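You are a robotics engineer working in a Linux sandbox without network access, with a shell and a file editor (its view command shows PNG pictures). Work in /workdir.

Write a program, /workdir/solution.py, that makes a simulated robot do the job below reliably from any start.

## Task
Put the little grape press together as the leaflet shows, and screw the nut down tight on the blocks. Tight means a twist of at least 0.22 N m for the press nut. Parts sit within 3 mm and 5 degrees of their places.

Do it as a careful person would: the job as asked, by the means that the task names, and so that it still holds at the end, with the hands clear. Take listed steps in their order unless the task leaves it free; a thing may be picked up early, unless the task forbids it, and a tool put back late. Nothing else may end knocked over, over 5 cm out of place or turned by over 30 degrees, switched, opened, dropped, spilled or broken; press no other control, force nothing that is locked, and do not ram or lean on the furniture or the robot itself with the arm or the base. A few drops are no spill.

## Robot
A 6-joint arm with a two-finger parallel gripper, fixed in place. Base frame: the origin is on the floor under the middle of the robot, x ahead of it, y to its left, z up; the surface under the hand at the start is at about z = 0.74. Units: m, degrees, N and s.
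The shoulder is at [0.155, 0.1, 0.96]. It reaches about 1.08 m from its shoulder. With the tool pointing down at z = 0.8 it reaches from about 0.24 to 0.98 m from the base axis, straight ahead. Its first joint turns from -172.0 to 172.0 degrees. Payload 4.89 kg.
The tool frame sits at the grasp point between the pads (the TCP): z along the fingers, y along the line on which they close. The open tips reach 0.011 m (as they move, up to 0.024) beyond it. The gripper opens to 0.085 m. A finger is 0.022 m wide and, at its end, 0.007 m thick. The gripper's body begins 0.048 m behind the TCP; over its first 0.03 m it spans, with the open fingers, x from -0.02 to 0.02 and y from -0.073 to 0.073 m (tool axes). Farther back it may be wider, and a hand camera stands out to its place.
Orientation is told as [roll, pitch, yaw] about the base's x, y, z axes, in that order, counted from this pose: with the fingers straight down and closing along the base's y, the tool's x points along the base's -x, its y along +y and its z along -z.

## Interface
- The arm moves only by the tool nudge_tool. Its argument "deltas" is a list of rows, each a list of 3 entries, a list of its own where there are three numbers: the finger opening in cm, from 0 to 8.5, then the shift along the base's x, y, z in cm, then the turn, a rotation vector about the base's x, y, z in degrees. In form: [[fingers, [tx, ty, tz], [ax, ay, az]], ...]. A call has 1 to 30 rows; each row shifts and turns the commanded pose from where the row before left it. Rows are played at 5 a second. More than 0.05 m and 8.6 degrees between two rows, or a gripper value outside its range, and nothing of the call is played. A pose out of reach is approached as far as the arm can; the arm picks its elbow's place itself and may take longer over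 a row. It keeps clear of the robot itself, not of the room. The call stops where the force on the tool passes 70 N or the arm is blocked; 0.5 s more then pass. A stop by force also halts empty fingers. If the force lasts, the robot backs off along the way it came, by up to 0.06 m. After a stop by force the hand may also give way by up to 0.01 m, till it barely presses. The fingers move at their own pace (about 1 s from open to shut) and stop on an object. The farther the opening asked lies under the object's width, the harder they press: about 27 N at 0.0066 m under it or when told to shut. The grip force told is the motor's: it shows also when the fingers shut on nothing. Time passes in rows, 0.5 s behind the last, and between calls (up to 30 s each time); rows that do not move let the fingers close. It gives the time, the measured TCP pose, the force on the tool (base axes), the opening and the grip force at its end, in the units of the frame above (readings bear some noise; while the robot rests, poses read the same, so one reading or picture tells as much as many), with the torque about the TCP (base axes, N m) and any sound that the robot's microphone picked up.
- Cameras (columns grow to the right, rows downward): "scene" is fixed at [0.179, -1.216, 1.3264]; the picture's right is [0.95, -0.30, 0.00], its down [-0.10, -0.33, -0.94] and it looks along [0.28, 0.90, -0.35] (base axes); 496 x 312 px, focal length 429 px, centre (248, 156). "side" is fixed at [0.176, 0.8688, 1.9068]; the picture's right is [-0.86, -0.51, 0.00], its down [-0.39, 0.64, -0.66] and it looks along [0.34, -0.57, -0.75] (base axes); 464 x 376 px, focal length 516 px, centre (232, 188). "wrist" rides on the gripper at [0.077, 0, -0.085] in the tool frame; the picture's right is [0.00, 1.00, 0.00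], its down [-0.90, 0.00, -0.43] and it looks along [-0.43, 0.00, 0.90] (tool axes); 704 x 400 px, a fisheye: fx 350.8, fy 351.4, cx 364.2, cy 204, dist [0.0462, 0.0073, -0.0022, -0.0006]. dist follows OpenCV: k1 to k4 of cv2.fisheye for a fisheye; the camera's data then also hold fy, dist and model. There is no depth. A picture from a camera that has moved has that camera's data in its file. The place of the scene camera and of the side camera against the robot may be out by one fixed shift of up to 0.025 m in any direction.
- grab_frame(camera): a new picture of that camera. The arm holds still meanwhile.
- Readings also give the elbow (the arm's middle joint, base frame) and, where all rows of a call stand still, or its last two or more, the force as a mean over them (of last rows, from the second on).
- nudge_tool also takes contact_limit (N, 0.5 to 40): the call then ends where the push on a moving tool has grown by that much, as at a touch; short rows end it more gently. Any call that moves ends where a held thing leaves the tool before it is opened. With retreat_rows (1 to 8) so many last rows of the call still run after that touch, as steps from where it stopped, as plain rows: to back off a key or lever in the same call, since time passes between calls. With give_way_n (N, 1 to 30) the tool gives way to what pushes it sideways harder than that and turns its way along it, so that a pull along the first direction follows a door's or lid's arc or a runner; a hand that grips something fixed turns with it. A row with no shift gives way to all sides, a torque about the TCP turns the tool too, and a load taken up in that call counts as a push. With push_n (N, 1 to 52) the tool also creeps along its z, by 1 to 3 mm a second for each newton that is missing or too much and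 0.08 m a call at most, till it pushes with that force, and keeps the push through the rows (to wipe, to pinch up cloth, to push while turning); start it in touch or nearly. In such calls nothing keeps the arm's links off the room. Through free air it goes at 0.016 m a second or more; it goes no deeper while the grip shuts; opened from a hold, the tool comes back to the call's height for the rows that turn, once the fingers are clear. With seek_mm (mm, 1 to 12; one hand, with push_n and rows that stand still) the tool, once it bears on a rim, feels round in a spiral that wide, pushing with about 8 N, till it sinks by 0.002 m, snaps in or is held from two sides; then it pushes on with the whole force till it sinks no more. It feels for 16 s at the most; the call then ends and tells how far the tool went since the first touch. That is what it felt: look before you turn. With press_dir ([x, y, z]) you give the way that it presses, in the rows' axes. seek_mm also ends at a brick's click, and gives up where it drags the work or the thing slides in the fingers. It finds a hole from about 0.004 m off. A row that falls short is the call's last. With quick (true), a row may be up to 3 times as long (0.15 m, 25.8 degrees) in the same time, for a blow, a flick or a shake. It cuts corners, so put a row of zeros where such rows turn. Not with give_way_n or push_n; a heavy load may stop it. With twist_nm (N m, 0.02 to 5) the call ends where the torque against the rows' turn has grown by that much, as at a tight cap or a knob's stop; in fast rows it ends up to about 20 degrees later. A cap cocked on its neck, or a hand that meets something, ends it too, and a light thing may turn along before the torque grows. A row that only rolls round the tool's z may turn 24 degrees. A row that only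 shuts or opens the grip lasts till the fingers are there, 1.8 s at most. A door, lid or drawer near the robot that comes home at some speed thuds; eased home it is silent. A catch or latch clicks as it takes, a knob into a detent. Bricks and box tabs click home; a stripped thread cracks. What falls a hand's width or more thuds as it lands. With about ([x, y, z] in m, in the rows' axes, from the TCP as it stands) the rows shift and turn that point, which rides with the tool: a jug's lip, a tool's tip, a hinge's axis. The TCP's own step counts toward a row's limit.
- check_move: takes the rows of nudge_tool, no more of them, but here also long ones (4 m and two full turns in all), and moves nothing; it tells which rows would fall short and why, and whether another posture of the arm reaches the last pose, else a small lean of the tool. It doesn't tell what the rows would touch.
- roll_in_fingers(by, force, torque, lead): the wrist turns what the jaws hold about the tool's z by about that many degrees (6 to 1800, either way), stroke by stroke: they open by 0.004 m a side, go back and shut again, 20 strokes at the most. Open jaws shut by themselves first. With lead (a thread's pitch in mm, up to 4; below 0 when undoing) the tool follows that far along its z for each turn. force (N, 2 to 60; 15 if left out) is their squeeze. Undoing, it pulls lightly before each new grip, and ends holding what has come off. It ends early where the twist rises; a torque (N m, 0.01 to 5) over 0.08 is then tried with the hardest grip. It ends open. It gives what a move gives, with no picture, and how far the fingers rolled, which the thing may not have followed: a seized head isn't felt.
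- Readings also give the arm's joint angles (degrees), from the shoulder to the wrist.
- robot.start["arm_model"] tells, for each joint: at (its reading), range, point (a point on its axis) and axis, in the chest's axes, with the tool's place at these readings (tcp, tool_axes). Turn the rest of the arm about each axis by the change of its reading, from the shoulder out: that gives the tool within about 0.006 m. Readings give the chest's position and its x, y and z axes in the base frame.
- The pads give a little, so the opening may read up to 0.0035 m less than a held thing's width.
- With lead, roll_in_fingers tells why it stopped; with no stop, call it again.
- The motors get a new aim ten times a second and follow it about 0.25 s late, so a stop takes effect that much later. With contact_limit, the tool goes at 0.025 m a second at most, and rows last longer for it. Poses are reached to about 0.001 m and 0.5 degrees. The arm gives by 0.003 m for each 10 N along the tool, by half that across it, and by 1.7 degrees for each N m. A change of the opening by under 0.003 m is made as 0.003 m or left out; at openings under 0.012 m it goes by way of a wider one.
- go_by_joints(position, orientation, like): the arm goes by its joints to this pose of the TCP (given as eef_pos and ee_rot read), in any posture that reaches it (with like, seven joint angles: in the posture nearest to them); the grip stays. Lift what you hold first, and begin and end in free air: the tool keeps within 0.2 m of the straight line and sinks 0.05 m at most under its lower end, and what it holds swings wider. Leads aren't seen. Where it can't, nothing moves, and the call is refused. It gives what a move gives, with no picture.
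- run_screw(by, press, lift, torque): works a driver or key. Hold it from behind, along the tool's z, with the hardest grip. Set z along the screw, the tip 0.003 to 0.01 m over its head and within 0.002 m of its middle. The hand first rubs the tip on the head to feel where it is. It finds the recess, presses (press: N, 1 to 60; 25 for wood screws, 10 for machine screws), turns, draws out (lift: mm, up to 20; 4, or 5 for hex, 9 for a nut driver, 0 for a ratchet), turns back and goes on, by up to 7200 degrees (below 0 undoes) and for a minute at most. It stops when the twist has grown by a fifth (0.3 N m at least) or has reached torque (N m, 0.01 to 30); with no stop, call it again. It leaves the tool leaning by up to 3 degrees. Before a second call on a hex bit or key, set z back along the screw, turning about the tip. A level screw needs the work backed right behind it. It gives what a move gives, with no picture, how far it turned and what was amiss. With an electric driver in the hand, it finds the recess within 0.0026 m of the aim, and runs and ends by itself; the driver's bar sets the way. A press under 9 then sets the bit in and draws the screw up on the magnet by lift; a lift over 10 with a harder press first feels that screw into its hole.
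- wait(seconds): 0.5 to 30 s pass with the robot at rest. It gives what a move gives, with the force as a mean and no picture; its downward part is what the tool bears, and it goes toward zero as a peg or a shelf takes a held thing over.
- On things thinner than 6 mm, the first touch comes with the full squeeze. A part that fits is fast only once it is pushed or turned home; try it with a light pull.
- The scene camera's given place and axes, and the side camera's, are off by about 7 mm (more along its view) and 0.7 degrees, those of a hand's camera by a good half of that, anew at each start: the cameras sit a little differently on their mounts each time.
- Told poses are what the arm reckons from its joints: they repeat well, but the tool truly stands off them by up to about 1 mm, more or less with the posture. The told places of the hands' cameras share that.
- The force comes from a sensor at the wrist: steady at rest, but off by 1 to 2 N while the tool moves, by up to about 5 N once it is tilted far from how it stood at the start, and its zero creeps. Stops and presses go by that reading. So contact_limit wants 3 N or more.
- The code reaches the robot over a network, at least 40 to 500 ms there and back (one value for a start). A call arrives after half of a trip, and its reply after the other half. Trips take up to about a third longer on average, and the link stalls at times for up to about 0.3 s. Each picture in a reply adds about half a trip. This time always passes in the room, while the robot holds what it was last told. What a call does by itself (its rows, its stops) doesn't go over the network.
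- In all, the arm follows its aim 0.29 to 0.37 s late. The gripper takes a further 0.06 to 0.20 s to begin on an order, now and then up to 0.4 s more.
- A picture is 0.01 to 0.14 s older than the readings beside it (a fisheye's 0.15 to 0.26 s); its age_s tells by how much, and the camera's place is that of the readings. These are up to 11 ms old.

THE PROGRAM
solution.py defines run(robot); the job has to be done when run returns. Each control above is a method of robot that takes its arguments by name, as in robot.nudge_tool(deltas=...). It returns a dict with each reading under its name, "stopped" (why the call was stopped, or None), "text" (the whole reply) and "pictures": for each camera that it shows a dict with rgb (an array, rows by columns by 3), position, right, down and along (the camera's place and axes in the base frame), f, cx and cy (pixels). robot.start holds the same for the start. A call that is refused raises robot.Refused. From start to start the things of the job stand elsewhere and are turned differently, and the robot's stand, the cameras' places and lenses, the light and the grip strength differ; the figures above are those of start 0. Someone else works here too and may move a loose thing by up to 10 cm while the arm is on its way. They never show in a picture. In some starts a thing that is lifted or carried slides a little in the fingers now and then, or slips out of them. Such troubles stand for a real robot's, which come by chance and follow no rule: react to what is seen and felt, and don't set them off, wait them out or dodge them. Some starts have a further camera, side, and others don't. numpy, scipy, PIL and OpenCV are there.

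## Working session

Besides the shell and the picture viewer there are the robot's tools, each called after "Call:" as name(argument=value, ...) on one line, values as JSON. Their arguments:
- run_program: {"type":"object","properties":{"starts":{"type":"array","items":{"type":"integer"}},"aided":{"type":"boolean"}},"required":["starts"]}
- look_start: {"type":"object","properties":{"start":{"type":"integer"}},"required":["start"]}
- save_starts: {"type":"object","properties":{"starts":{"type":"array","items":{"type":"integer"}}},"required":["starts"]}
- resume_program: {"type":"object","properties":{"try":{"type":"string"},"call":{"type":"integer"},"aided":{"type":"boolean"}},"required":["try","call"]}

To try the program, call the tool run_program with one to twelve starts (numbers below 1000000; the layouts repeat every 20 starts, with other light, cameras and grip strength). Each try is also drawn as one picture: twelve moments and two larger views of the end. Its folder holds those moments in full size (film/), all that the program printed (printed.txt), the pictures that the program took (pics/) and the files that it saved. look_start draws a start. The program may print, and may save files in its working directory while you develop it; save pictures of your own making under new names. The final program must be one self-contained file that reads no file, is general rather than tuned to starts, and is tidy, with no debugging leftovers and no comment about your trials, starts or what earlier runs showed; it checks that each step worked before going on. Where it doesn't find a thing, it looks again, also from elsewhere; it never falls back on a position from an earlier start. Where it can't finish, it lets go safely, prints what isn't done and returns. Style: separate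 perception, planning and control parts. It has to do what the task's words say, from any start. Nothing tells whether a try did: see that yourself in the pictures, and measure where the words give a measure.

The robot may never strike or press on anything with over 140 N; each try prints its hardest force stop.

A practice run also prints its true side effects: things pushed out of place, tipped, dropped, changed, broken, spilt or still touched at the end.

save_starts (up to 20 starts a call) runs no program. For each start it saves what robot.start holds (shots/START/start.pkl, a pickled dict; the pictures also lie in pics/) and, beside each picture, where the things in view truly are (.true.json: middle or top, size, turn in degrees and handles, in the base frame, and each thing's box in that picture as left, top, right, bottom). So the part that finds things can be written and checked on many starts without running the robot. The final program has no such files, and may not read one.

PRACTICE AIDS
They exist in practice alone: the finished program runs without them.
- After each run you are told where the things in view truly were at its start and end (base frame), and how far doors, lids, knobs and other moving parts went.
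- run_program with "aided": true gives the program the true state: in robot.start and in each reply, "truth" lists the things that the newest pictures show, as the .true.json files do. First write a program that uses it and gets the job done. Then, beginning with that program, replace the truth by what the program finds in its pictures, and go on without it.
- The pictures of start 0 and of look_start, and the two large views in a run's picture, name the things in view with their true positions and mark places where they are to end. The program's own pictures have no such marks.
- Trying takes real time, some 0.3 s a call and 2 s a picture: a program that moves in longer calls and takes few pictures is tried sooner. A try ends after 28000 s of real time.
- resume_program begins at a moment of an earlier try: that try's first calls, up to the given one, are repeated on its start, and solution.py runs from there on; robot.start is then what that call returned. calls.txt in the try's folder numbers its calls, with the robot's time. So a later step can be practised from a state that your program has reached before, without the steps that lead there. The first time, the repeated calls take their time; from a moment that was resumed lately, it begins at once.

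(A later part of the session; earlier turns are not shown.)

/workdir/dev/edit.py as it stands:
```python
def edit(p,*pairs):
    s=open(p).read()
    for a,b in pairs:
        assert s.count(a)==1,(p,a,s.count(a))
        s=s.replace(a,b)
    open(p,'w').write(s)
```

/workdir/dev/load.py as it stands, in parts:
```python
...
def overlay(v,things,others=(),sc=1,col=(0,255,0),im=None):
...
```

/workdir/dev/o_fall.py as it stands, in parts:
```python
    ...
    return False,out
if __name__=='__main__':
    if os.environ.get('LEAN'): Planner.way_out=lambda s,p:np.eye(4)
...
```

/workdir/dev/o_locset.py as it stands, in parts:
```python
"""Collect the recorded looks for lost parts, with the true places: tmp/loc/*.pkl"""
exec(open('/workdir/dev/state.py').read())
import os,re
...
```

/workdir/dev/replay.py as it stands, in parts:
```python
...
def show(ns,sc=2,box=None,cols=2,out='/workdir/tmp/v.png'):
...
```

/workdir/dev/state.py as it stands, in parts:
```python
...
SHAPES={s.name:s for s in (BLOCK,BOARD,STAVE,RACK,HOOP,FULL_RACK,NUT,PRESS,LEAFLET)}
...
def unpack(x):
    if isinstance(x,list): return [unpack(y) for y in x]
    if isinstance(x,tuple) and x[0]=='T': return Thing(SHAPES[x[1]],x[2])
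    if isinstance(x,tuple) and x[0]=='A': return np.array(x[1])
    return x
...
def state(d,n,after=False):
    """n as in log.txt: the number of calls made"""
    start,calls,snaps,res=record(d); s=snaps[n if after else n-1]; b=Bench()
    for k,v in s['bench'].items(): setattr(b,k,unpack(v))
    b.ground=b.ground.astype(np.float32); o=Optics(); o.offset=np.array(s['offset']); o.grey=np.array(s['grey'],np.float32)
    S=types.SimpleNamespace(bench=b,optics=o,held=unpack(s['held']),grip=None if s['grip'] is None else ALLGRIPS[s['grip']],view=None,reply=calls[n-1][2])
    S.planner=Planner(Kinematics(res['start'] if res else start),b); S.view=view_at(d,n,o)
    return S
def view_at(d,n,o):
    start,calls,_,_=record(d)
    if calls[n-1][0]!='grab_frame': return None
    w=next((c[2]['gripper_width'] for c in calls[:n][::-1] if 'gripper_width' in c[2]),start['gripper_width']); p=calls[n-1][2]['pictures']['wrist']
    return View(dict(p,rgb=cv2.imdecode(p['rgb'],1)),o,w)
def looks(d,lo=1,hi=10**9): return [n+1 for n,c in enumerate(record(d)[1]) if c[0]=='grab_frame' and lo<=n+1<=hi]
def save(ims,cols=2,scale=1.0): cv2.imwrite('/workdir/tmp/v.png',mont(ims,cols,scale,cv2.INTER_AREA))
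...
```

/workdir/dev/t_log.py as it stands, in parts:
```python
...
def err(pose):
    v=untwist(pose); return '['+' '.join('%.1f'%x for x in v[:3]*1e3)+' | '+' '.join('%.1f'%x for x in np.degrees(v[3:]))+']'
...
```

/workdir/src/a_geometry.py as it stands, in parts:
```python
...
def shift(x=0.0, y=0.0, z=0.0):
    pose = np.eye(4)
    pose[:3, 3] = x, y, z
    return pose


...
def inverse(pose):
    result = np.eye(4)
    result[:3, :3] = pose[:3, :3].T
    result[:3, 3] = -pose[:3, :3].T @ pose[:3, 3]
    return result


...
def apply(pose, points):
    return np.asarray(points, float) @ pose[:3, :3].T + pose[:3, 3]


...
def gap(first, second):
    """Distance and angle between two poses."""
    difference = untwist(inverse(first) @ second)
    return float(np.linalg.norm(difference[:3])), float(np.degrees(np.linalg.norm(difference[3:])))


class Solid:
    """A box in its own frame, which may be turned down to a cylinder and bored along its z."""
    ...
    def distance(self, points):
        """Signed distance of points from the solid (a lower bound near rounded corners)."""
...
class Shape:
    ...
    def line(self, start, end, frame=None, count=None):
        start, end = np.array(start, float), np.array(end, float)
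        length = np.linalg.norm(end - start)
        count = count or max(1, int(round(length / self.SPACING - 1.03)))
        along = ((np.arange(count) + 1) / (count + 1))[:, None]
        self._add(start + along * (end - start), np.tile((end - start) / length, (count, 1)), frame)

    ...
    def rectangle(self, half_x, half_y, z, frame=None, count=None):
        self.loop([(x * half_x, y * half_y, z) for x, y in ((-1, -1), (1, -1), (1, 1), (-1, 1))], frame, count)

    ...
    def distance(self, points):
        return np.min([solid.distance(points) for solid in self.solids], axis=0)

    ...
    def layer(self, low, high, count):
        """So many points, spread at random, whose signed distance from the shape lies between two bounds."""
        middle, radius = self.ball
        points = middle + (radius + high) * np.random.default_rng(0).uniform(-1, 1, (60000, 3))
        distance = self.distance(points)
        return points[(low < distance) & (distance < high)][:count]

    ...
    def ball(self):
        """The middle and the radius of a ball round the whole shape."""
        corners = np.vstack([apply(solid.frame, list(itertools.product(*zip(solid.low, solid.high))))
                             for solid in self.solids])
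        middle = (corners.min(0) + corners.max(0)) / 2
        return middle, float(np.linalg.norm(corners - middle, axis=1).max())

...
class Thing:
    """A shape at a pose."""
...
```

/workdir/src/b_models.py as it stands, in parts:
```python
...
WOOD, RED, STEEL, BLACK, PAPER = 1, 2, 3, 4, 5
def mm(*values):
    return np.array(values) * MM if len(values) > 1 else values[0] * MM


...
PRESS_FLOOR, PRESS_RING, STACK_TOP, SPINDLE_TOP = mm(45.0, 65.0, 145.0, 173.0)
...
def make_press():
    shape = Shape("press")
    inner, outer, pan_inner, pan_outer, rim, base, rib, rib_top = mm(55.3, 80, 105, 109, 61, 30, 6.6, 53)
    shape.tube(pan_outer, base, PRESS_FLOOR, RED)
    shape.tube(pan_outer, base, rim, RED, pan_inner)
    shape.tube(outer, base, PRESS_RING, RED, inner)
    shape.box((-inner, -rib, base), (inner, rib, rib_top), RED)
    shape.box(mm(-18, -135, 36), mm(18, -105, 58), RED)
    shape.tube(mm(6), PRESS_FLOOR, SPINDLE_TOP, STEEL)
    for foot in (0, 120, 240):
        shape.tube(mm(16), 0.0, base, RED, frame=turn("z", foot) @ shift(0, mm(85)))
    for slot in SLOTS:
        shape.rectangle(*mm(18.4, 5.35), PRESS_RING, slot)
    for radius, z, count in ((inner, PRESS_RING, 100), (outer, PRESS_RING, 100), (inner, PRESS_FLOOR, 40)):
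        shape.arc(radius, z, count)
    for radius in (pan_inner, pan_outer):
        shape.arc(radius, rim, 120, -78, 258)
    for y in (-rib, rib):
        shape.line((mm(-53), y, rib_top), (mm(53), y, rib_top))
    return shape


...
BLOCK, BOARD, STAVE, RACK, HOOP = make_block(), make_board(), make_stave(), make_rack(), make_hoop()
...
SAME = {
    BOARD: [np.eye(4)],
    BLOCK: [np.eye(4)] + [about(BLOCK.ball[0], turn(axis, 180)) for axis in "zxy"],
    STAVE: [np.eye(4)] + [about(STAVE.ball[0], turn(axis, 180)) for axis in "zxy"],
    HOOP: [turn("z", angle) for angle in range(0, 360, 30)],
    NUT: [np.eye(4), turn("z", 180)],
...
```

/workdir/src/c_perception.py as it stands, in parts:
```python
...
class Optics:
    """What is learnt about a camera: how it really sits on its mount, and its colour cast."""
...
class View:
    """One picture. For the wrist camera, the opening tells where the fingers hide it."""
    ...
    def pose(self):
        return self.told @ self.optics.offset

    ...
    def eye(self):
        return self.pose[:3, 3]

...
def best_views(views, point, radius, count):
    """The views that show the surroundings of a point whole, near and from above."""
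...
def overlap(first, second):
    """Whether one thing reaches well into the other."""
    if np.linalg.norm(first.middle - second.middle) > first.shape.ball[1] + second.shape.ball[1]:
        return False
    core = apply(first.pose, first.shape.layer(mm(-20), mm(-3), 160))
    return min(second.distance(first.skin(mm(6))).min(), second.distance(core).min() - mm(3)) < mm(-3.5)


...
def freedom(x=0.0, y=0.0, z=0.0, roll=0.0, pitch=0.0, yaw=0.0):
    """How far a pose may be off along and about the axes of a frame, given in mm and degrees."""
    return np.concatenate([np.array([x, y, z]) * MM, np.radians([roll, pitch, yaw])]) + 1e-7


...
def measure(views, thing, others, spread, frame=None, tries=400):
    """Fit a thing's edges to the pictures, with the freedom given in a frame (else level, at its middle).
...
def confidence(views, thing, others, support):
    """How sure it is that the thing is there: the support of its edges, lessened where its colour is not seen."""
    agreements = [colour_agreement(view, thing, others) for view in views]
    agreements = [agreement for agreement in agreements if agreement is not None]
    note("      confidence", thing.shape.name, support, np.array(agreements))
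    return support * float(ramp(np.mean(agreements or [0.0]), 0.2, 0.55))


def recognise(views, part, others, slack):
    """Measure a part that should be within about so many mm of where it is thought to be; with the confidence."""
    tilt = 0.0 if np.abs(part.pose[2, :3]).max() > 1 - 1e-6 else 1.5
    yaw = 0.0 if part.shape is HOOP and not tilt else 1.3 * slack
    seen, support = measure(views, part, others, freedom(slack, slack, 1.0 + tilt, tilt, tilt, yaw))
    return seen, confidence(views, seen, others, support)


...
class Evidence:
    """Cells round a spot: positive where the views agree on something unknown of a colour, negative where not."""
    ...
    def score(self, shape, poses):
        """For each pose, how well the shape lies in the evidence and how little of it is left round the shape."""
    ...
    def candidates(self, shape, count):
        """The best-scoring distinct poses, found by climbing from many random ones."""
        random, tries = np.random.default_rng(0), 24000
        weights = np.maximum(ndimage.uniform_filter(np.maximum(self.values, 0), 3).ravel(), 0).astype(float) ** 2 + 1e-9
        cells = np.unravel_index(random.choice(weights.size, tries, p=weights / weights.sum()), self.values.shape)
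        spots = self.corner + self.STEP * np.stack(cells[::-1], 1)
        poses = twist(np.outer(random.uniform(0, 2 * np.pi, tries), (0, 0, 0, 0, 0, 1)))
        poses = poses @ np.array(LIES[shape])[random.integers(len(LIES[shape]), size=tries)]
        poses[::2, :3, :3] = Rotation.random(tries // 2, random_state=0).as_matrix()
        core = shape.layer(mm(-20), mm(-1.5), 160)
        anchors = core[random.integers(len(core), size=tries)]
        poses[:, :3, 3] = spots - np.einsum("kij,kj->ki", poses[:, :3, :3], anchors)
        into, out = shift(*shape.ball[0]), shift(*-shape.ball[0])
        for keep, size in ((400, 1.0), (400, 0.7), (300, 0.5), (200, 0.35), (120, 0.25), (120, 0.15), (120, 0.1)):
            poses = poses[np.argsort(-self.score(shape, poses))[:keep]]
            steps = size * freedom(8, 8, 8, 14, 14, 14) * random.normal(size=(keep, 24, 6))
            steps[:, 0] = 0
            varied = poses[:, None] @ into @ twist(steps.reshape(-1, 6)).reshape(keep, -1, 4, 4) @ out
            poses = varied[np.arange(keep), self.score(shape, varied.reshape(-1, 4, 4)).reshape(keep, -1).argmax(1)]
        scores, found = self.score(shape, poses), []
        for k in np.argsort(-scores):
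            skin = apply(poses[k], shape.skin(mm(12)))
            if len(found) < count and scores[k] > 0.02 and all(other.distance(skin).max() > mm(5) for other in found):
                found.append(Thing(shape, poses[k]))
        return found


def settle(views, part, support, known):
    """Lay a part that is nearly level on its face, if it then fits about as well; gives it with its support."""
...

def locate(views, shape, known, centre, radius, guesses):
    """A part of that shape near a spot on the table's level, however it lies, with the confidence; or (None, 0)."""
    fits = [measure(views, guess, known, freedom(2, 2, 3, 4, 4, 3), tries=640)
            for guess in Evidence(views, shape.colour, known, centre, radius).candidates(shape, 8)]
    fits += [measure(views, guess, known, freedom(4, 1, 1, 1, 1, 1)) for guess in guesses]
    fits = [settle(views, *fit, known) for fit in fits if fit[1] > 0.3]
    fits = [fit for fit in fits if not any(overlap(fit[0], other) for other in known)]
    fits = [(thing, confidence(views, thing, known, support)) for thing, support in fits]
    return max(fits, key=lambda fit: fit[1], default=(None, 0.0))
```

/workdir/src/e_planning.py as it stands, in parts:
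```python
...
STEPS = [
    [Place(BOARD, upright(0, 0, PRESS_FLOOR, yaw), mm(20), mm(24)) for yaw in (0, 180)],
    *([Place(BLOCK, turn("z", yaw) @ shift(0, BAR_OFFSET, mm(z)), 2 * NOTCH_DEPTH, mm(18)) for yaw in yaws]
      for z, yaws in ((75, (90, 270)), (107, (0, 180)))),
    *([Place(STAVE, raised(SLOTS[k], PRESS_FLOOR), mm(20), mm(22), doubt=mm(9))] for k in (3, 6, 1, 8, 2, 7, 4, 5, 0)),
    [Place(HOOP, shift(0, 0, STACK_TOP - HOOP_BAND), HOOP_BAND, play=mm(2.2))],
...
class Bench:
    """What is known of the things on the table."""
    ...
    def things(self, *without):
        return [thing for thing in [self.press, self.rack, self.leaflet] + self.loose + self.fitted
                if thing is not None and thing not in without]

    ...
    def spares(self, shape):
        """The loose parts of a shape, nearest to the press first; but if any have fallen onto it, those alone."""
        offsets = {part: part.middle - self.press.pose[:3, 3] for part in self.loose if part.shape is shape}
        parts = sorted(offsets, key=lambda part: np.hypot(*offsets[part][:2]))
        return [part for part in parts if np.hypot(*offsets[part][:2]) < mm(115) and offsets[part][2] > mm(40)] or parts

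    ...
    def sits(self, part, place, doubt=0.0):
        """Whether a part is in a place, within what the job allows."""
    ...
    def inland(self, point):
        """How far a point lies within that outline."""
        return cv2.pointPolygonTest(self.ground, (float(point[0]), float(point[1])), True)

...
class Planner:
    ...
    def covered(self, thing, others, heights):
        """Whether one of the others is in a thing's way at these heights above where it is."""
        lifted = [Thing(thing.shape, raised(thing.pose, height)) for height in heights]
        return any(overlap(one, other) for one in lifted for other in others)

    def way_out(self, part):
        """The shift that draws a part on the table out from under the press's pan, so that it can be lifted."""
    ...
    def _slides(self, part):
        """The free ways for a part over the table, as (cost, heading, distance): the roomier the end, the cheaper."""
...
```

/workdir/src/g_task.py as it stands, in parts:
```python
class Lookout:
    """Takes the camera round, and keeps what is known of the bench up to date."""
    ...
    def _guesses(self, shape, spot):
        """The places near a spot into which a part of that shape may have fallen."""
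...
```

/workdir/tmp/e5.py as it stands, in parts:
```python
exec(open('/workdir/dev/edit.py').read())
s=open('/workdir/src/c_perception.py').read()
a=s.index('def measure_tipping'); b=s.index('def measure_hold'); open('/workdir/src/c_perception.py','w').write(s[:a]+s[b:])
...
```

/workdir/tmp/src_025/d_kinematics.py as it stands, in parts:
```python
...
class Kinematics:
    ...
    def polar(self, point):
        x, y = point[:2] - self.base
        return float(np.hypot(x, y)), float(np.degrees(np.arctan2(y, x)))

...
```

```bash
cd /workdir && cat > dev/o_loc.py <<'E'
"""o_loc.py PATTERN...: run locate on the collected looks"""
exec(open('/workdir/dev/state.py').read())
def load(f):
    D=pickle.load(open(f,'rb')); s=D['snap']; b=Bench()
    for k,v in s['bench'].items(): setattr(b,k,unpack(v))
    b.ground=b.ground.astype(np.float32); o=Optics(); o.offset=np.array(s['offset']); o.grey=np.array(s['grey'],np.float32)
    views=[View(dict(p,rgb=cv2.imdecode(p['rgb'],1)),o,w) for p,w in D['pics']]
    lo=Lookout.__new__(Lookout); lo.bench=b; spot=np.array([*D['spot'][:2],b.level]); shape=SHAPES[D['shape']]
    return types.SimpleNamespace(views=views,bench=b,spot=spot,shape=shape,lost=D['lost'],guesses=lo._guesses(shape,spot),line=D['line'],name=f.split('/')[-1][:-8],lookout=lo)
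HARD='030_start35_0396 030_start35_0454 030_start35_0500 030_start35_0604 030_start35_0781 030_start35_0822 030_start35_0845 030_start35_0883 030_start35_0936 030_start39_0296 030_start39_0519 030_start39_0573 030_start39_0624 030_start39_0741 030_start39_0796 030_start29_0053'.split()
def files(pats): return [f for p in pats for q in (HARD if p=='hard' else [p]) for f in sorted(glob.glob(f'/workdir/tmp/loc/{q}*'))]
def report(C,part,sure,t):
    e=min((np.linalg.norm(part.middle-x['centre']) for x in C.lost),default=9) if part else 9
    near=min((np.linalg.norm((C.spot-x['centre'])[:2]) for x in C.lost),default=9)
    print(C.name,C.shape.name,'near %.2f was %s now %.2f err %.0f %s %.0fs'%(near,C.line.split('locate '+C.shape.name)[1].split()[0],sure,min(e*1e3,999),'OK' if e<.005 else '--',time.time()-t),flush=True)
if __name__=='__main__' and sys.argv[0].endswith('o_loc.py'):
    for f in files(sys.argv[1:]):
        C=load(f); t=time.time(); report(C,*locate(C.views,C.shape,C.bench.things(),C.spot,.18,C.guesses),t)
E
cat > tmp/q.py <<'E'
exec(open('dev/o_loc.py').read())
for f in files(['030_start35_0396','030_start35_0454','030_start35_0822','030_start39_0296','030_start39_0519','030_start39_0624','030_start29_0053']):
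    C=load(f); known=C.bench.things(); x=min(C.lost,key=lambda x:np.linalg.norm((C.spot-x['centre'])[:2])); t=time.time()
    E=Evidence(C.views,C.shape.colour,known,C.spot,.18); cands=E.candidates(C.shape,8); t1=time.time()-t
    R=Rotation.random(4000,random_state=0).as_matrix(); R=R[np.abs(np.degrees(np.arccos(R[:,2,2]))-x['tilt'])<6][:60]; best=(None,0)
    for r in R:
        p=np.eye(4); p[:3,:3]=r; th=Thing(C.shape,shift(*x['centre'])@p@shift(*-C.shape.ball[0]))
        fit=measure(C.views,th,known,freedom(1,1,1,12,12,12),tries=320)
        if fit[1]>best[1]: best=fit
    best=measure(C.views,best[0],known,freedom(1,1,1,4,4,4))
    th=best[0]; print(C.name,'true sup %.2f conf %.2f err %.0f'%(best[1],confidence(C.views,th,known,best[1]),1e3*np.linalg.norm(th.middle-x['centre'])),'overlap',[o.shape.name for o in known if overlap(th,o)],'ev %.2f'%E.score(C.shape,th.pose[None])[0],'%.1fs'%t1)
    print('    ',[('%.2f'%E.score(C.shape,c.pose[None])[0],round(1e3*np.linalg.norm(c.middle-th.middle)),round(min(gap(c.pose@s,th.pose)[1] for s in SAME[C.shape]))) for c in cands],flush=True)
E
python3 tmp/q.py
```

```text
030_start35_0396 true sup 0.69 conf 0.69 err 1 overlap ['press'] ev 0.34 1.4s
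     [('0.56', 6, 5), ('0.55', 7, 7), ('0.54', 4, 12), ('0.54', 7, 17), ('0.52', 9, 7), ('0.51', 5, 5), ('0.51', 4, 12), ('0.50', 3, 10)]
030_start35_0454 true sup 0.65 conf 0.65 err 1 overlap ['press'] ev 0.21 1.3s
     [('0.43', 7, 5), ('0.39', 8, 4), ('0.39', 8, 7), ('0.38', 10, 9), ('0.38', 6, 4), ('0.37', 5, 8), ('0.37', 6, 13), ('0.37', 9, 8)]
030_start35_0822 true sup 0.79 conf 0.79 err 2 overlap [] ev 0.51 1.4s
     [('0.67', 13, 60), ('0.66', 13, 48), ('0.66', 12, 61), ('0.65', 8, 45), ('0.65', 10, 62), ('0.65', 12, 56), ('0.64', 10, 63), ('0.64', 14, 57)]
030_start39_0296 true sup 0.82 conf 0.82 err 2 overlap [] ev 0.56 1.4s
     [('0.66', 10, 34), ('0.65', 15, 53), ('0.65', 11, 45), ('0.64', 14, 53), ('0.64', 10, 29), ('0.64', 13, 51), ('0.64', 14, 36), ('0.63', 2, 7)]
030_start39_0519 true sup 0.67 conf 0.67 err 2 overlap [] ev 0.56 1.2s
     [('0.76', 5, 63), ('0.75', 6, 61), ('0.74', 1, 69), ('0.74', 8, 76), ('0.73', 2, 67), ('0.73', 4, 79), ('0.72', 8, 74), ('0.72', 4, 60)]
030_start39_0624 true sup 0.73 conf 0.73 err 2 overlap [] ev 0.55 1.4s
     [('0.76', 3, 60), ('0.76', 3, 53), ('0.76', 5, 69), ('0.75', 8, 70), ('0.74', 4, 71), ('0.74', 6, 63), ('0.74', 3, 68), ('0.74', 7, 73)]
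030_start29_0053 true sup 0.76 conf 0.76 err 1 overlap [] ev 0.56 1.3s
     [('0.72', 20, 117), ('0.72', 19, 126), ('0.72', 21, 116), ('0.71', 26, 124), ('0.71', 28, 119), ('0.71', 7, 115), ('0.70', 27, 167), ('0.69', 30, 155)]
```

```bash
cd /workdir && cp -r src tmp/src_030 && python3 - <<'E'
exec(open('dev/edit.py').read())
edit('src/c_perception.py',
('''        """The best-scoring distinct poses, found by climbing from many random ones."""''',
 '''        """Well-scoring distinct poses, found by climbing some way from many random ones."""'''),
("""        for keep, size in ((400, 1.0), (400, 0.7), (300, 0.5), (200, 0.35), (120, 0.25), (120, 0.15), (120, 0.1)):
            poses = poses[np.argsort(-self.score(shape, poses))[:keep]]
            steps = size * freedom(8, 8, 8, 14, 14, 14) * random.normal(size=(keep, 24, 6))
""","""        for keep, size in ((1000, 1.0), (1000, 0.7), (800, 0.5), (600, 0.3)):
            poses = poses[np.argsort(-self.score(shape, poses))[:keep]]
            steps = size * freedom(8, 8, 8, 8, 8, 8) * random.normal(size=(keep, 24, 6))
"""),
("all(other.distance(skin).max() > mm(5) for other in found)","all(other.distance(skin).max() > mm(7) for other in found)"),
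("""    fits = [measure(views, guess, known, freedom(2, 2, 3, 4, 4, 3), tries=640)
            for guess in Evidence(views, shape.colour, known, centre, radius).candidates(shape, 8)]
    fits += [measure(views, guess, known, freedom(4, 1, 1, 1, 1, 1)) for guess in guesses]
    fits = [settle(views, *fit, known) for fit in fits if fit[1] > 0.3]
    fits = [fit for fit in fits if not any(overlap(fit[0], other) for other in known)]
""","""    things = Evidence(views, shape.colour, known, centre, radius).candidates(shape, 40)
    for keep in (12, 5, 3):
        fits = [measure(views, thing, known, freedom(3, 3, 3, 7, 7, 7), tries=640) for thing in things]
        fits = sorted((fit for fit in fits if stands_free(fit[0], known)), key=lambda fit: -fit[1])[:keep]
        things = [thing for thing, _ in fits]
    fits += [measure(views, guess, known, freedom(4, 1, 1, 1, 1, 1)) for guess in guesses]
    fits = [settle(views, *fit, known) for fit in fits if fit[1] > 0.3 and stands_free(fit[0], known)]
"""),
('''def locate(views,''','''def stands_free(part, others):
    """Whether no more of a part lies within other things than a stave's foot does in its slot."""
    core = apply(part.pose, part.shape.layer(mm(-20), mm(-1.5), 160))
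    return sum(np.mean(other.distance(core) < 0) for other in others) < 0.2


def locate(views,'''))
E
grep -n "PRESS_RING *[=,]" src/b_models.py | head -2; python3 dev/o_loc.py hard
```

```text
20:PRESS_FLOOR, PRESS_RING, STACK_TOP, SPINDLE_TOP = mm(45.0, 65.0, 145.0, 173.0)
138:    shape.tube(outer, base, PRESS_RING, RED, inner)
030_start35_0396 stave near 0.02 was 0.507 now 0.73 err 1 OK 17s
030_start35_0454 stave near 0.06 was 0 now 0.80 err 2 OK 15s
030_start35_0500 stave near 0.03 was 0.474 now 0.68 err 2 OK 16s
030_start35_0604 stave near 0.03 was 0.43 now 0.70 err 2 OK 16s
030_start35_0781 stave near 0.03 was 0.445 now 0.77 err 3 OK 14s
030_start35_0822 stave near 0.01 was 0.348 now 0.78 err 3 OK 19s
030_start35_0845 stave near 0.10 was 0.413 now 0.80 err 1 OK 19s
030_start35_0883 stave near 0.03 was 0.461 now 0.67 err 2 OK 15s
030_start35_0936 stave near 0.06 was 0 now 0.76 err 2 OK 15s
030_start39_0296 stave near 0.13 was 0.411 now 0.79 err 2 OK 15s
030_start39_0519 stave near 0.05 was 0.347 now 0.67 err 2 OK 21s
030_start39_0573 stave near 0.19 was 0.397 now 0.69 err 3 OK 21s
030_start39_0624 stave near 0.11 was 0.429 now 0.67 err 3 OK 22s
030_start39_0741 stave near 0.18 was 0.402 now 0.73 err 2 OK 20s
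030_start39_0796 stave near 0.19 was 0.405 now 0.75 err 2 OK 20s
030_start29_0053 half board near 0.06 was 0.306 now 0.77 err 2 OK 22s
```

```bash
cd /workdir && grep -c "check stave" runs/029_start35/log.txt; grep "check " runs/029_start35/log.txt | cut -c1-90 | head -24; sed -n '/^class Box/,/^def cast/p' src/a_geometry.py | head -170; sed -n 8,30p src/b_models.py
```

```text
0
260     check block 0.798 [-0.6 -0.1 0.3 | 0.0 0.0 0.2]
260     check block 0.738 [-0.8 0.0 0.4 | 0.0 0.0 -0.2]
426     check hoop 0.643 [-0.2 0.2 0.5 | 0.0 0.0 0.0]
426     check nut 0.811 [0.0 -0.0 -0.1 | 0.0 0.0 1.8]


def mm(*values):
    return np.array(values) * MM if len(values) > 1 else values[0] * MM


NOTCH_INNER, NOTCH_OUTER, NOTCH_DEPTH = mm(17.5, 38.4, 3.0)
BAR_HALF_WIDTH, BAR_OFFSET = mm(9.0, 28.0)
BLOCK_HALF_LENGTH, BLOCK_HEIGHT, BOARD_HEIGHT = mm(43.0, 38.0, 36.0)
STAVE_HALF_WIDTH, STAVE_HALF_THICKNESS, STAVE_HEIGHT = mm(18.0, 5.0, 100.0)
HOOP_INNER, HOOP_OUTER, HOOP_BAND, HOOP_HEIGHT = mm(61.7, 79.0, 15.5, 26.0)
NUT_HUB, NUT_HEIGHT = mm(15.5, 36.0)
PRESS_FLOOR, PRESS_RING, STACK_TOP, SPINDLE_TOP = mm(45.0, 65.0, 145.0, 173.0)
SLOTS = [turn("z", 40 * k) @ shift(0, mm(65)) for k in range(9)]
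RACK_FLOOR = mm(8.0)
RACK_PLACES = [shift(mm(52) * i, mm(45) * j, RACK_FLOOR) for i in (-1, 0, 1) for j in (-1, 0, 1)]


def notched_top(half_length, height):
    """The outline of a bar's top with its two notches, from one end to the other."""
    low = height - NOTCH_DEPTH
    half = [(-half_length, height), (-NOTCH_OUTER, height), (-NOTCH_OUTER, low), (-NOTCH_INNER, low),
            (-NOTCH_INNER, height)]
```

```bash
cd /workdir && sed -n '/^class Solid/,$p' src/a_geometry.py
```

```text
class Solid:
    """A box in its own frame, which may be turned down to a cylinder and bored along its z."""

    def __init__(self, low, high, colour, frame=None, outer=None, inner=None):
        self.low, self.high = np.array(low, float), np.array(high, float)
        self.colour, self.outer, self.inner = colour, outer, inner
        self.frame = np.eye(4) if frame is None else frame
        self.into = inverse(self.frame)

    @staticmethod
    def _within_radius(eye, rays, radius):
        a = rays[:, 0] ** 2 + rays[:, 1] ** 2 + 1e-15
        b = rays[:, :2] @ eye[:2]
        square = b * b - a * (eye[:2] @ eye[:2] - radius * radius)
        root = np.sqrt(np.maximum(square, 0))
        return np.where(square > 0, (-b - root) / a, np.inf), np.where(square > 0, (-b + root) / a, -np.inf)

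    def hit(self, eye, rays, grow=0.0):
        """How far each ray from the eye goes till it enters the solid (inf if it misses)."""
        eye, rays = apply(self.into, eye), rays @ self.into[:3, :3].T
        slope = 1.0 / np.where(np.abs(rays) < 1e-12, 1e-12, rays)
        first, second = (self.low - grow - eye) * slope, (self.high + grow - eye) * slope
        enter, leave = np.minimum(first, second).max(1), np.maximum(first, second).min(1)
        if self.outer:
            near, far = self._within_radius(eye, rays, self.outer + grow)
            enter, leave = np.maximum(enter, near), np.minimum(leave, far)
        if self.inner:
            near, far = self._within_radius(eye, rays, self.inner - grow)
            enter = np.where((enter > near) & (enter < far), far, enter)
        return np.where((enter < leave) & (enter > 0), enter, np.inf)

    def distance(self, points):
        """Signed distance of points from the solid (a lower bound near rounded corners)."""
        points = apply(self.into, points)
        beyond = np.maximum(self.low - points, points - self.high)
        if self.outer:
            radius = np.hypot(points[:, 0], points[:, 1])
            radial = np.maximum(radius - self.outer, (self.inner or -1.0) - radius)
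            beyond = np.stack([np.maximum(radial, beyond[:, :2].max(1)), beyond[:, 2]], 1)
        return np.linalg.norm(np.maximum(beyond, 0), axis=1) + np.minimum(beyond.max(1), 0)

    def skin(self, spacing):
        """Points on and just under the surface, about that far apart."""
        counts = np.ceil((self.high - self.low) / spacing).astype(int) + 1
        axes = map(np.linspace, self.low, self.high, counts)
        points = np.stack(np.meshgrid(*axes), -1).reshape(-1, 3)
        if self.outer:
            radius = np.hypot(points[:, 0], points[:, 1]) + 1e-9
            wanted = np.clip(radius, self.inner or 0.0, self.outer)
            points[:, :2] *= (wanted / radius)[:, None]
            points = points[np.abs(wanted - radius) < spacing]
        points = apply(self.frame, points)
        return points[self.distance(points) > -0.5 * spacing]


class Shape:
    """A rigid thing: solids that hide and collide, and points along the edges that pictures show."""

    SPACING = 2.0 * MM

    def __init__(self, name):
        self.name = name
        self.solids, self.balls = [], []
        self.points, self.tangents = np.zeros((0, 3)), np.zeros((0, 3))

    def box(self, low, high, colour, frame=None):
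        self.solids.append(Solid(low, high, colour, frame))

    def tube(self, outer, bottom, top, colour, inner=None, frame=None):
        self.solids.append(Solid((-outer, -outer, bottom), (outer, outer, top), colour, frame, outer, inner))

    def _add(self, points, tangents, frame):
        frame = np.eye(4) if frame is None else frame
        self.points = np.vstack([self.points, apply(frame, points)])
        self.tangents = np.vstack([self.tangents, tangents @ frame[:3, :3].T])

    def line(self, start, end, frame=None, count=None):
        start, end = np.array(start, float), np.array(end, float)
        length = np.linalg.norm(end - start)
        count = count or max(1, int(round(length / self.SPACING - 1.03)))
        along = ((np.arange(count) + 1) / (count + 1))[:, None]
        self._add(start + along * (end - start), np.tile((end - start) / length, (count, 1)), frame)

    def loop(self, corners, frame=None, count=None):
        for start, end in zip(corners, list(corners[1:]) + [corners[0]]):
            self.line(start, end, frame, count)

    def rectangle(self, half_x, half_y, z, frame=None, count=None):
        self.loop([(x * half_x, y * half_y, z) for x, y in ((-1, -1), (1, -1), (1, 1), (-1, 1))], frame, count)

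    def arc(self, radius, z, count, start=0.0, end=360.0):
        angle = np.radians(start + (np.arange(count) + 0.5) / count * (end - start))
        cos, sin = np.cos(angle), np.sin(angle)
        self._add(np.stack([radius * cos, radius * sin, np.full(count, z)], 1),
                  np.stack([-sin, cos, np.zeros(count)], 1), None)

    def include(self, other, frame, edges=True):
        self.solids += [Solid(solid.low, solid.high, solid.colour, frame @ solid.frame, solid.outer, solid.inner)
                        for solid in other.solids]
        if edges:
            self._add(other.points, other.tangents, frame)

    def edges(self, eye):
        """Edge points and their directions, with the outlines of balls as seen from the eye."""
        points, tangents = [self.points], [self.tangents]
        angle = np.linspace(0, 2 * np.pi, 16, endpoint=False)[:, None]
        for centre, radius in self.balls:
            sight = unit(centre - eye)
            across = unit(np.cross(sight, (1.0, 0.013, 0.0)))
            spokes = np.cos(angle) * across + np.sin(angle) * np.cross(sight, across)
            points.append(centre + radius * spokes)
            tangents.append(np.cross(sight, spokes))
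        return np.vstack(points), np.vstack(tangents)

    @functools.lru_cache(maxsize=None)
    def skin(self, spacing, colour=None):
        return np.vstack([solid.skin(spacing) for solid in self.solids if colour in (None, solid.colour)])

    def distance(self, points):
        return np.min([solid.distance(points) for solid in self.solids], axis=0)

    @functools.lru_cache(maxsize=None)
    def layer(self, low, high, count):
        """So many points, spread at random, whose signed distance from the shape lies between two bounds."""
        middle, radius = self.ball
        points = middle + (radius + high) * np.random.default_rng(0).uniform(-1, 1, (60000, 3))
        distance = self.distance(points)
        return points[(low < distance) & (distance < high)][:count]

    def ball(self):
        """The middle and the radius of a ball round the whole shape."""
        corners = np.vstack([apply(solid.frame, list(itertools.product(*zip(solid.low, solid.high))))
                             for solid in self.solids])
        middle = (corners.min(0) + corners.max(0)) / 2
        return middle, float(np.linalg.norm(corners - middle, axis=1).max())

    @property
    def colour(self):
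        return self.solids[0].colour


class Thing:
    """A shape at a pose."""

    def __init__(self, shape, pose):
        self.shape, self.pose = shape, np.array(pose)

    @property
    def middle(self):
        return apply(self.pose, self.shape.ball[0])

    def distance(self, points):
        return self.shape.distance(apply(inverse(self.pose), points))

    def skin(self, spacing):
        return apply(self.pose, self.shape.skin(spacing))


def cast(things, eye, rays, grow=0.0):
    """Follow rays into a set of things: the distance to the first hit and the colour met there."""
    depth, colour = np.full(len(rays), np.inf), np.zeros(len(rays), int)
    for thing in things:
        aside = np.linalg.norm(np.cross(rays, thing.middle - eye), axis=1)
        near = np.flatnonzero(aside < thing.shape.ball[1] + 2 * abs(grow))
        into = inverse(thing.pose)
        local_eye, local_rays = apply(into, eye), rays[near] @ into[:3, :3].T
        for solid in thing.shape.solids if len(near) else ():
            reach = solid.hit(local_eye, local_rays, grow)
            nearer = reach < depth[near]
            depth[near[nearer]], colour[near[nearer]] = reach[nearer], solid.colour
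    return depth, colour
```

```bash
cd /workdir && python3 - <<'E'
exec(open('dev/edit.py').read())
edit('src/a_geometry.py',
('''    """A rigid thing: solids that hide and collide, and points along the edges that pictures show."""''',
 '''    """A rigid thing: solids that hide and collide, sockets in them, and points along the edges that pictures show."""'''),
("        self.solids, self.balls = [], []\n","        self.solids, self.sockets, self.balls = [], [], []\n"),
('''    def skin(self, spacing):
        return apply(self.pose, self.shape.skin(spacing))
''','''    def depth(self, points):
        """How deep points lie in the thing. Unlike the distance, this counts its sockets as open."""
        local = apply(inverse(self.pose), points)
        return np.min([-self.shape.distance(local)] + [socket.distance(local) for socket in self.shape.sockets], axis=0)

    def skin(self, spacing):
        return apply(self.pose, self.shape.skin(spacing))
'''))
edit('src/b_models.py',
("""        shape.rectangle(*mm(18.4, 5.35), PRESS_RING, slot)
""","""        shape.rectangle(*mm(18.4, 5.35), PRESS_RING, slot)
        shape.sockets.append(Solid(mm(-18.4, -5.35, 45), mm(18.4, 5.35, 70), RED, slot))
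"""))
edit('src/c_perception.py',
("    return min(second.distance(first.skin(mm(6))).min(), second.distance(core).min() - mm(3)) < mm(-3.5)",
 "    return max(second.depth(first.skin(mm(6))).max(), second.depth(core).max() + mm(3)) > mm(3.5)"),
('''def stands_free(part, others):
    """Whether no more of a part lies within other things than a stave's foot does in its slot."""
    core = apply(part.pose, part.shape.layer(mm(-20), mm(-1.5), 160))
    return sum(np.mean(other.distance(core) < 0) for other in others) < 0.2


''',''),
("""    things = Evidence(views, shape.colour, known, centre, radius).candidates(shape, 40)
    for keep in (12, 5, 3):
        fits = [measure(views, thing, known, freedom(3, 3, 3, 7, 7, 7), tries=640) for thing in things]
        fits = sorted((fit for fit in fits if stands_free(fit[0], known)), key=lambda fit: -fit[1])[:keep]
        things = [thing for thing, _ in fits]
    fits += [measure(views, guess, known, freedom(4, 1, 1, 1, 1, 1)) for guess in guesses]
    fits = [settle(views, *fit, known) for fit in fits if fit[1] > 0.3 and stands_free(fit[0], known)]
""","""    things = Evidence(views, shape.colour, known, centre, radius).candidates(shape, 40)
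    for keep in (12, 6, 6):
        fits = [measure(views, thing, known, freedom(3, 3, 3, 7, 7, 7), tries=640) for thing in things]
        fits = sorted(fits, key=lambda fit: -fit[1])[:keep]
        things = [thing for thing, _ in fits]
    fits += [measure(views, guess, known, freedom(4, 1, 1, 1, 1, 1)) for guess in guesses]
    fits = [settle(views, *fit, known) for fit in fits if fit[1] > 0.3]
    fits = [fit for fit in fits if not any(overlap(fit[0], other) for other in known)]
"""))
E
cat > tmp/q.py <<'E'
exec(open('dev/state.py').read())
import re
for f in sorted(glob.glob('runs/02[569]_start*/log.txt')):
    d=f.split('/')[-2]; out=[]
    for n in sorted({int(l.split()[0]) for l in open(f) if 'refind press' in l}):
        S=state(d,n,True); b=S.bench; st=[p for p in b.fitted if p.shape is STAVE]
        if len(st)<3: continue
        ks=[]
        for k in looks(d,n-25,n)[::-1][:5]:
            v=view_at(d,k,S.optics); p=v.eye+.32*v.told[:3,2]
            if ks and np.linalg.norm(p-spot)>.012: break
            spot=p if not ks else spot; ks.append(k)
        views=[view_at(d,k,S.optics) for k in ks]; row=[]
        for p in st:
            o=b.things(p)
            if not best_views(views,p.middle,.03,1) or S.planner.covered(p,o,mm(10,25)): row.append('-'); continue
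            seen,sure=recognise(views,p,o,2.0); ok=any(b.sits(seen,pl) for step in STEPS for pl in step if pl.shape is STAVE)
            row.append('%.2f/%.1f%s'%(sure,1e3*np.linalg.norm(seen.middle-p.middle),'' if ok else '!'))
        if set(row)!={'-'}: print(d,n,len(views),' '.join(row),flush=True)
E
(python3 dev/o_loc.py hard > tmp/f1.txt 2>&1 &) ; python3 tmp/q.py | cut -c1-150; sleep 120; cat tmp/f1.txt
```

```text
025_start15 260 5 0.68/0.8 0.73/0.1 0.74/0.4 0.70/0.5 0.63/0.7 0.59/0.4 0.71/0.9 0.65/0.6 0.78/0.3
025_start16 262 5 0.73/1.1 0.69/0.8 0.74/0.1 0.70/0.3 0.75/0.9 0.69/0.7 0.66/0.7 0.73/0.3 0.71/0.6
025_start17 257 5 0.74/0.2 0.66/0.4 0.73/0.3 0.72/0.2 0.70/0.2 0.72/0.5 0.71/0.7 0.70/0.3 0.67/1.0
025_start18 251 5 0.74/0.7 0.79/0.5 0.85/0.7 0.85/1.0
025_start18 335 5 0.74/0.4 0.68/0.5 0.65/0.5 0.64/0.2 0.59/0.3 0.74/0.5 0.70/0.8 0.67/0.3 0.69/0.6
025_start19 263 5 0.56/0.1 0.61/0.5 0.72/0.1 0.62/0.3 0.63/0.8 0.64/0.6 0.58/1.2 0.56/0.4 0.67/0.2
025_start20 299 5 0.64/0.3 0.69/0.1 0.68/0.6 0.67/0.5 0.63/0.4 0.70/0.5 0.61/0.6 0.70/0.5 0.71/0.3
025_start34 260 5 0.75/0.3 0.68/0.4 0.75/0.4 0.65/0.4 0.71/0.3 0.78/0.7 0.73/0.8 0.72/0.3 0.70/0.6
026_start21 264 5 0.73/0.5 0.71/0.3 0.70/0.7 0.65/0.4 0.72/0.5 0.69/0.5 0.67/0.9 0.70/0.7 0.64/0.8
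026_start22 258 5 0.73/0.1 0.70/0.3 0.82/0.4 0.74/0.5 0.70/0.5 0.64/0.8 0.69/0.4 0.74/0.5 0.74/0.5
026_start23 345 5 0.75/0.6 0.77/0.7 0.77/1.0 0.77/0.6 0.72/0.3 0.74/0.8 0.75/0.6 0.69/0.6
026_start23 357 5 0.82/0.7 0.73/0.7 0.82/1.0 0.75/0.5 0.63/0.3 0.65/1.0 0.74/0.7 0.80/0.4
026_start23 369 5 0.77/0.3 0.75/0.3 0.74/1.2 0.85/0.9 0.66/0.6 0.63/0.6 0.77/0.7 0.77/0.4
026_start23 381 5 0.72/0.8 0.69/0.4 0.75/1.0 0.86/0.6 0.64/0.4 0.76/1.0 0.74/0.7 0.72/0.4
026_start23 393 5 0.76/0.4 0.78/0.6 0.75/1.1 0.86/0.6 0.79/0.4 0.74/0.6 0.84/0.5 0.82/0.4
026_start23 405 5 0.70/1.1 0.81/0.5 0.76/1.1 0.76/0.4 0.64/0.3 0.82/0.6 0.75/1.0 0.73/0.4
026_start23 417 5 0.83/0.7 0.70/0.8 0.76/0.9 0.76/0.3 0.68/0.3 0.66/1.1 0.81/0.7 0.83/0.5
026_start23 429 5 0.80/0.4 0.75/0.6 0.74/1.1 0.83/0.4 0.66/1.2 0.74/1.4 0.74/0.9 0.72/0.3
026_start23 441 5 0.78/0.5 0.84/0.7 0.76/1.1 0.81/0.6 0.59/0.3 0.79/1.1 0.84/0.7 0.80/0.3
026_start23 453 5 0.78/0.4 0.75/0.6 0.75/1.1 0.80/0.3 0.65/1.0 0.73/0.6 0.79/0.8 0.83/0.3
026_start23 465 5 0.66/0.6 0.81/0.5 0.73/0.8 0.76/0.6 0.60/0.8 0.80/1.2 0.69/0.6 0.76/0.4
026_start23 477 5 0.75/0.3 0.79/0.7 0.80/1.2 0.80/0.5 0.66/0.3 0.75/0.7 0.74/0.8 0.70/0.7
026_start23 489 5 0.63/0.8 0.74/1.4 0.77/0.6 0.71/1.2 0.68/0.7 0.54/1.2 0.55/1.4 0.74/1.4
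026_start24 256 5 0.77/0.4 0.71/0.4 0.67/0.4 0.71/0.2 0.74/0.5 0.72/0.3 0.72/0.2 0.74/0.9 0.72/0.7
026_start25 271 5 0.68/0.5 0.65/0.8 0.71/0.7 0.70/0.4 0.67/0.3 0.75/0.7 0.65/0.2 0.69/0.3 0.69/0.3
026_start26 264 5 0.73/0.7 0.77/0.6 0.69/0.4 0.73/0.8 0.72/0.4 0.63/0.5 0.67/0.4 0.74/0.6 0.74/0.5
026_start27 260 5 0.74/0.4 0.72/0.6 0.75/0.5 0.76/0.5 0.67/0.5 0.61/0.6 0.70/0.6 0.75/0.6 0.69/0.5
029_start35 260 5 0.71/0.4 0.68/0.3 0.78/0.9 0.66/0.7 0.73/0.5 0.66/0.9 0.67/0.8 0.73/0.3 0.72/0.5
029_start36 261 5 0.72/0.3 0.72/0.3 0.78/0.3 0.72/0.3 0.69/0.6 0.62/0.6 0.64/0.4 0.69/0.8 0.75/0.7
029_start37 273 5 0.71/0.1 0.66/0.5 0.72/0.8 0.72/0.3 0.68/0.5 0.75/0.5 0.72/0.5 0.55/0.6 0.62/0.6
029_start38 260 5 0.76/0.3 0.64/0.7 0.60/0.4 0.62/0.7 0.72/0.7 0.61/0.5 0.74/0.5 0.67/0.5 0.59/0.2
029_start39 260 5 0.73/0.4 0.73/0.4 0.77/0.6 0.70/0.3 0.68/0.7 0.62/0.7 0.69/0.5 0.72/0.6 0.74/0.7
029_start40 281 5 0.65/0.3 0.68/0.6 0.66/0.2 0.68/0.9 0.67/0.4 0.70/0.3 0.64/0.5 0.56/0.5 0.65/0.3
029_start42 259 5 0.62/0.2 0.64/0.7 0.67/0.6 0.67/0.4 0.68/0.6 0.64/1.2 0.65/1.2 0.71/0.5 0.67/0.6
030_start35_0396 stave near 0.02 was 0.507 now 0.73 err 1 OK 18s
030_start35_0454 stave near 0.06 was 0 now 0.80 err 2 OK 17s
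030_start35_0500 stave near 0.03 was 0.474 now 0.68 err 2 OK 20s
030_start35_0604 stave near 0.03 was 0.43 now 0.70 err 2 OK 19s
030_start35_0781 stave near 0.03 was 0.445 now 0.77 err 3 OK 17s
030_start35_0822 stave near 0.01 was 0.348 now 0.78 err 3 OK 21s
030_start35_0845 stave near 0.10 was 0.413 now 0.80 err 1 OK 22s
030_start35_0883 stave near 0.03 was 0.461 now 0.67 err 2 OK 16s
030_start35_0936 stave near 0.06 was 0 now 0.76 err 2 OK 16s
030_start39_0296 stave near 0.13 was 0.411 now 0.79 err 2 OK 16s
030_start39_0519 stave near 0.05 was 0.347 now 0.67 err 2 OK 21s
030_start39_0573 stave near 0.19 was 0.397 now 0.69 err 3 OK 21s
```

```bash
cd /workdir && python3 - <<'E'
import glob,os,collections
C=collections.Counter()
for f in sorted(glob.glob('tmp/loc/*.pkl')):
    b=os.path.basename(f); d=b[:11]; n=int(b[12:16])
    if (d=='026_start23' and n>360) or (d=='028_start28' and n>470) or (d=='028_start30' and n>435) or (d=='028_start33' and n>380) or (d=='030_start37' and n>320): os.remove(f)
print(len(glob.glob('tmp/loc/*')))
E
export OMP_NUM_THREADS=1 OPENBLAS_NUM_THREADS=1; (python3 dev/o_loc.py 02 030_start29 030_start30 > tmp/f1.txt 2>&1 &); python3 dev/o_loc.py 030_start32 030_start33 030_start35 030_start37 030_start39 > tmp/f2.txt 2>&1; sleep 5; pgrep -f o_loc
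```

```text
119
Still running in the background as job /tmp/bash_jobs.1000/89df96d279e0 (pid 8974).
```

```bash
cd /workdir && cat > tmp/q.py <<'E'
exec(open('dev/state.py').read())
import copy
d='030_start37'; S=state(d,294,True); b=S.bench; pl=S.planner; part=b.spares(STAVE)[0]
print(err(inverse(b.press.pose)@part.pose), pl.kinematics.polar(part.middle), [(o.shape.name,round(o.distance(part.skin(.004)).min()*1e3)) for o in b.things(part) if o.distance(part.skin(.004)).min()<.1], 'inland',b.inland(part.middle))
print('way_out',err(pl.way_out(part)),'covered',pl.covered(Thing(STAVE,pl.way_out(part)@part.pose),b.things(part),mm(10,25,50)))
sl=list(pl._slides(part)); M={}
for c,h,dist in sl: M[round(h)]=round(dist*1e3)
print(M)
ks=looks(d,283,294); views=[view_at(d,k,S.optics) for k in ks]
save([overlay(v,[part,b.leaflet]+[p for p in b.loose if p.shape is HOOP],b.things()) for v in views[:4]],2,1.0)
E
rm -f tmp/v.png; python3 tmp/q.py
```

```text
Traceback (most recent call last):
  File "/workdir/tmp/q.py", line 3, in <module>
    d='030_start37'; S=state(d,294,True); b=S.bench; pl=S.planner; part=b.spares(STAVE)[0]
                                                                        ~~~~~~~~~~~~~~~^^^
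IndexError: list index out of range
```

View /workdir/tmp/v.png

```text
The path /workdir/tmp/v.png does not exist. Please provide a valid path.
```

```bash
cd /workdir && sed -i "s/S=state(d,294,True)/S=state(d,281,True)/" tmp/q.py && python3 tmp/q.py
```

```text
[19.4 140.2 5.7 | 79.0 -45.8 -44.5] (0.787647014520225, -53.081381587817866) [('press', 3), ('leaflet', 23), ('hoop', 87), ('half board', 86), ('half board', 48), ('block', 70), ('block', 90), ('stave', 94), ('stave', 37), ('stave', 63), ('stave', 54)] inland 0.11208112290981821
way_out [26.6 -13.8 0.0 | 0.0 0.0 0.0] covered False
{83: 150, 263: 30, 293: 15, 323: 15, 353: 15, 383: 60, 413: 120}
```

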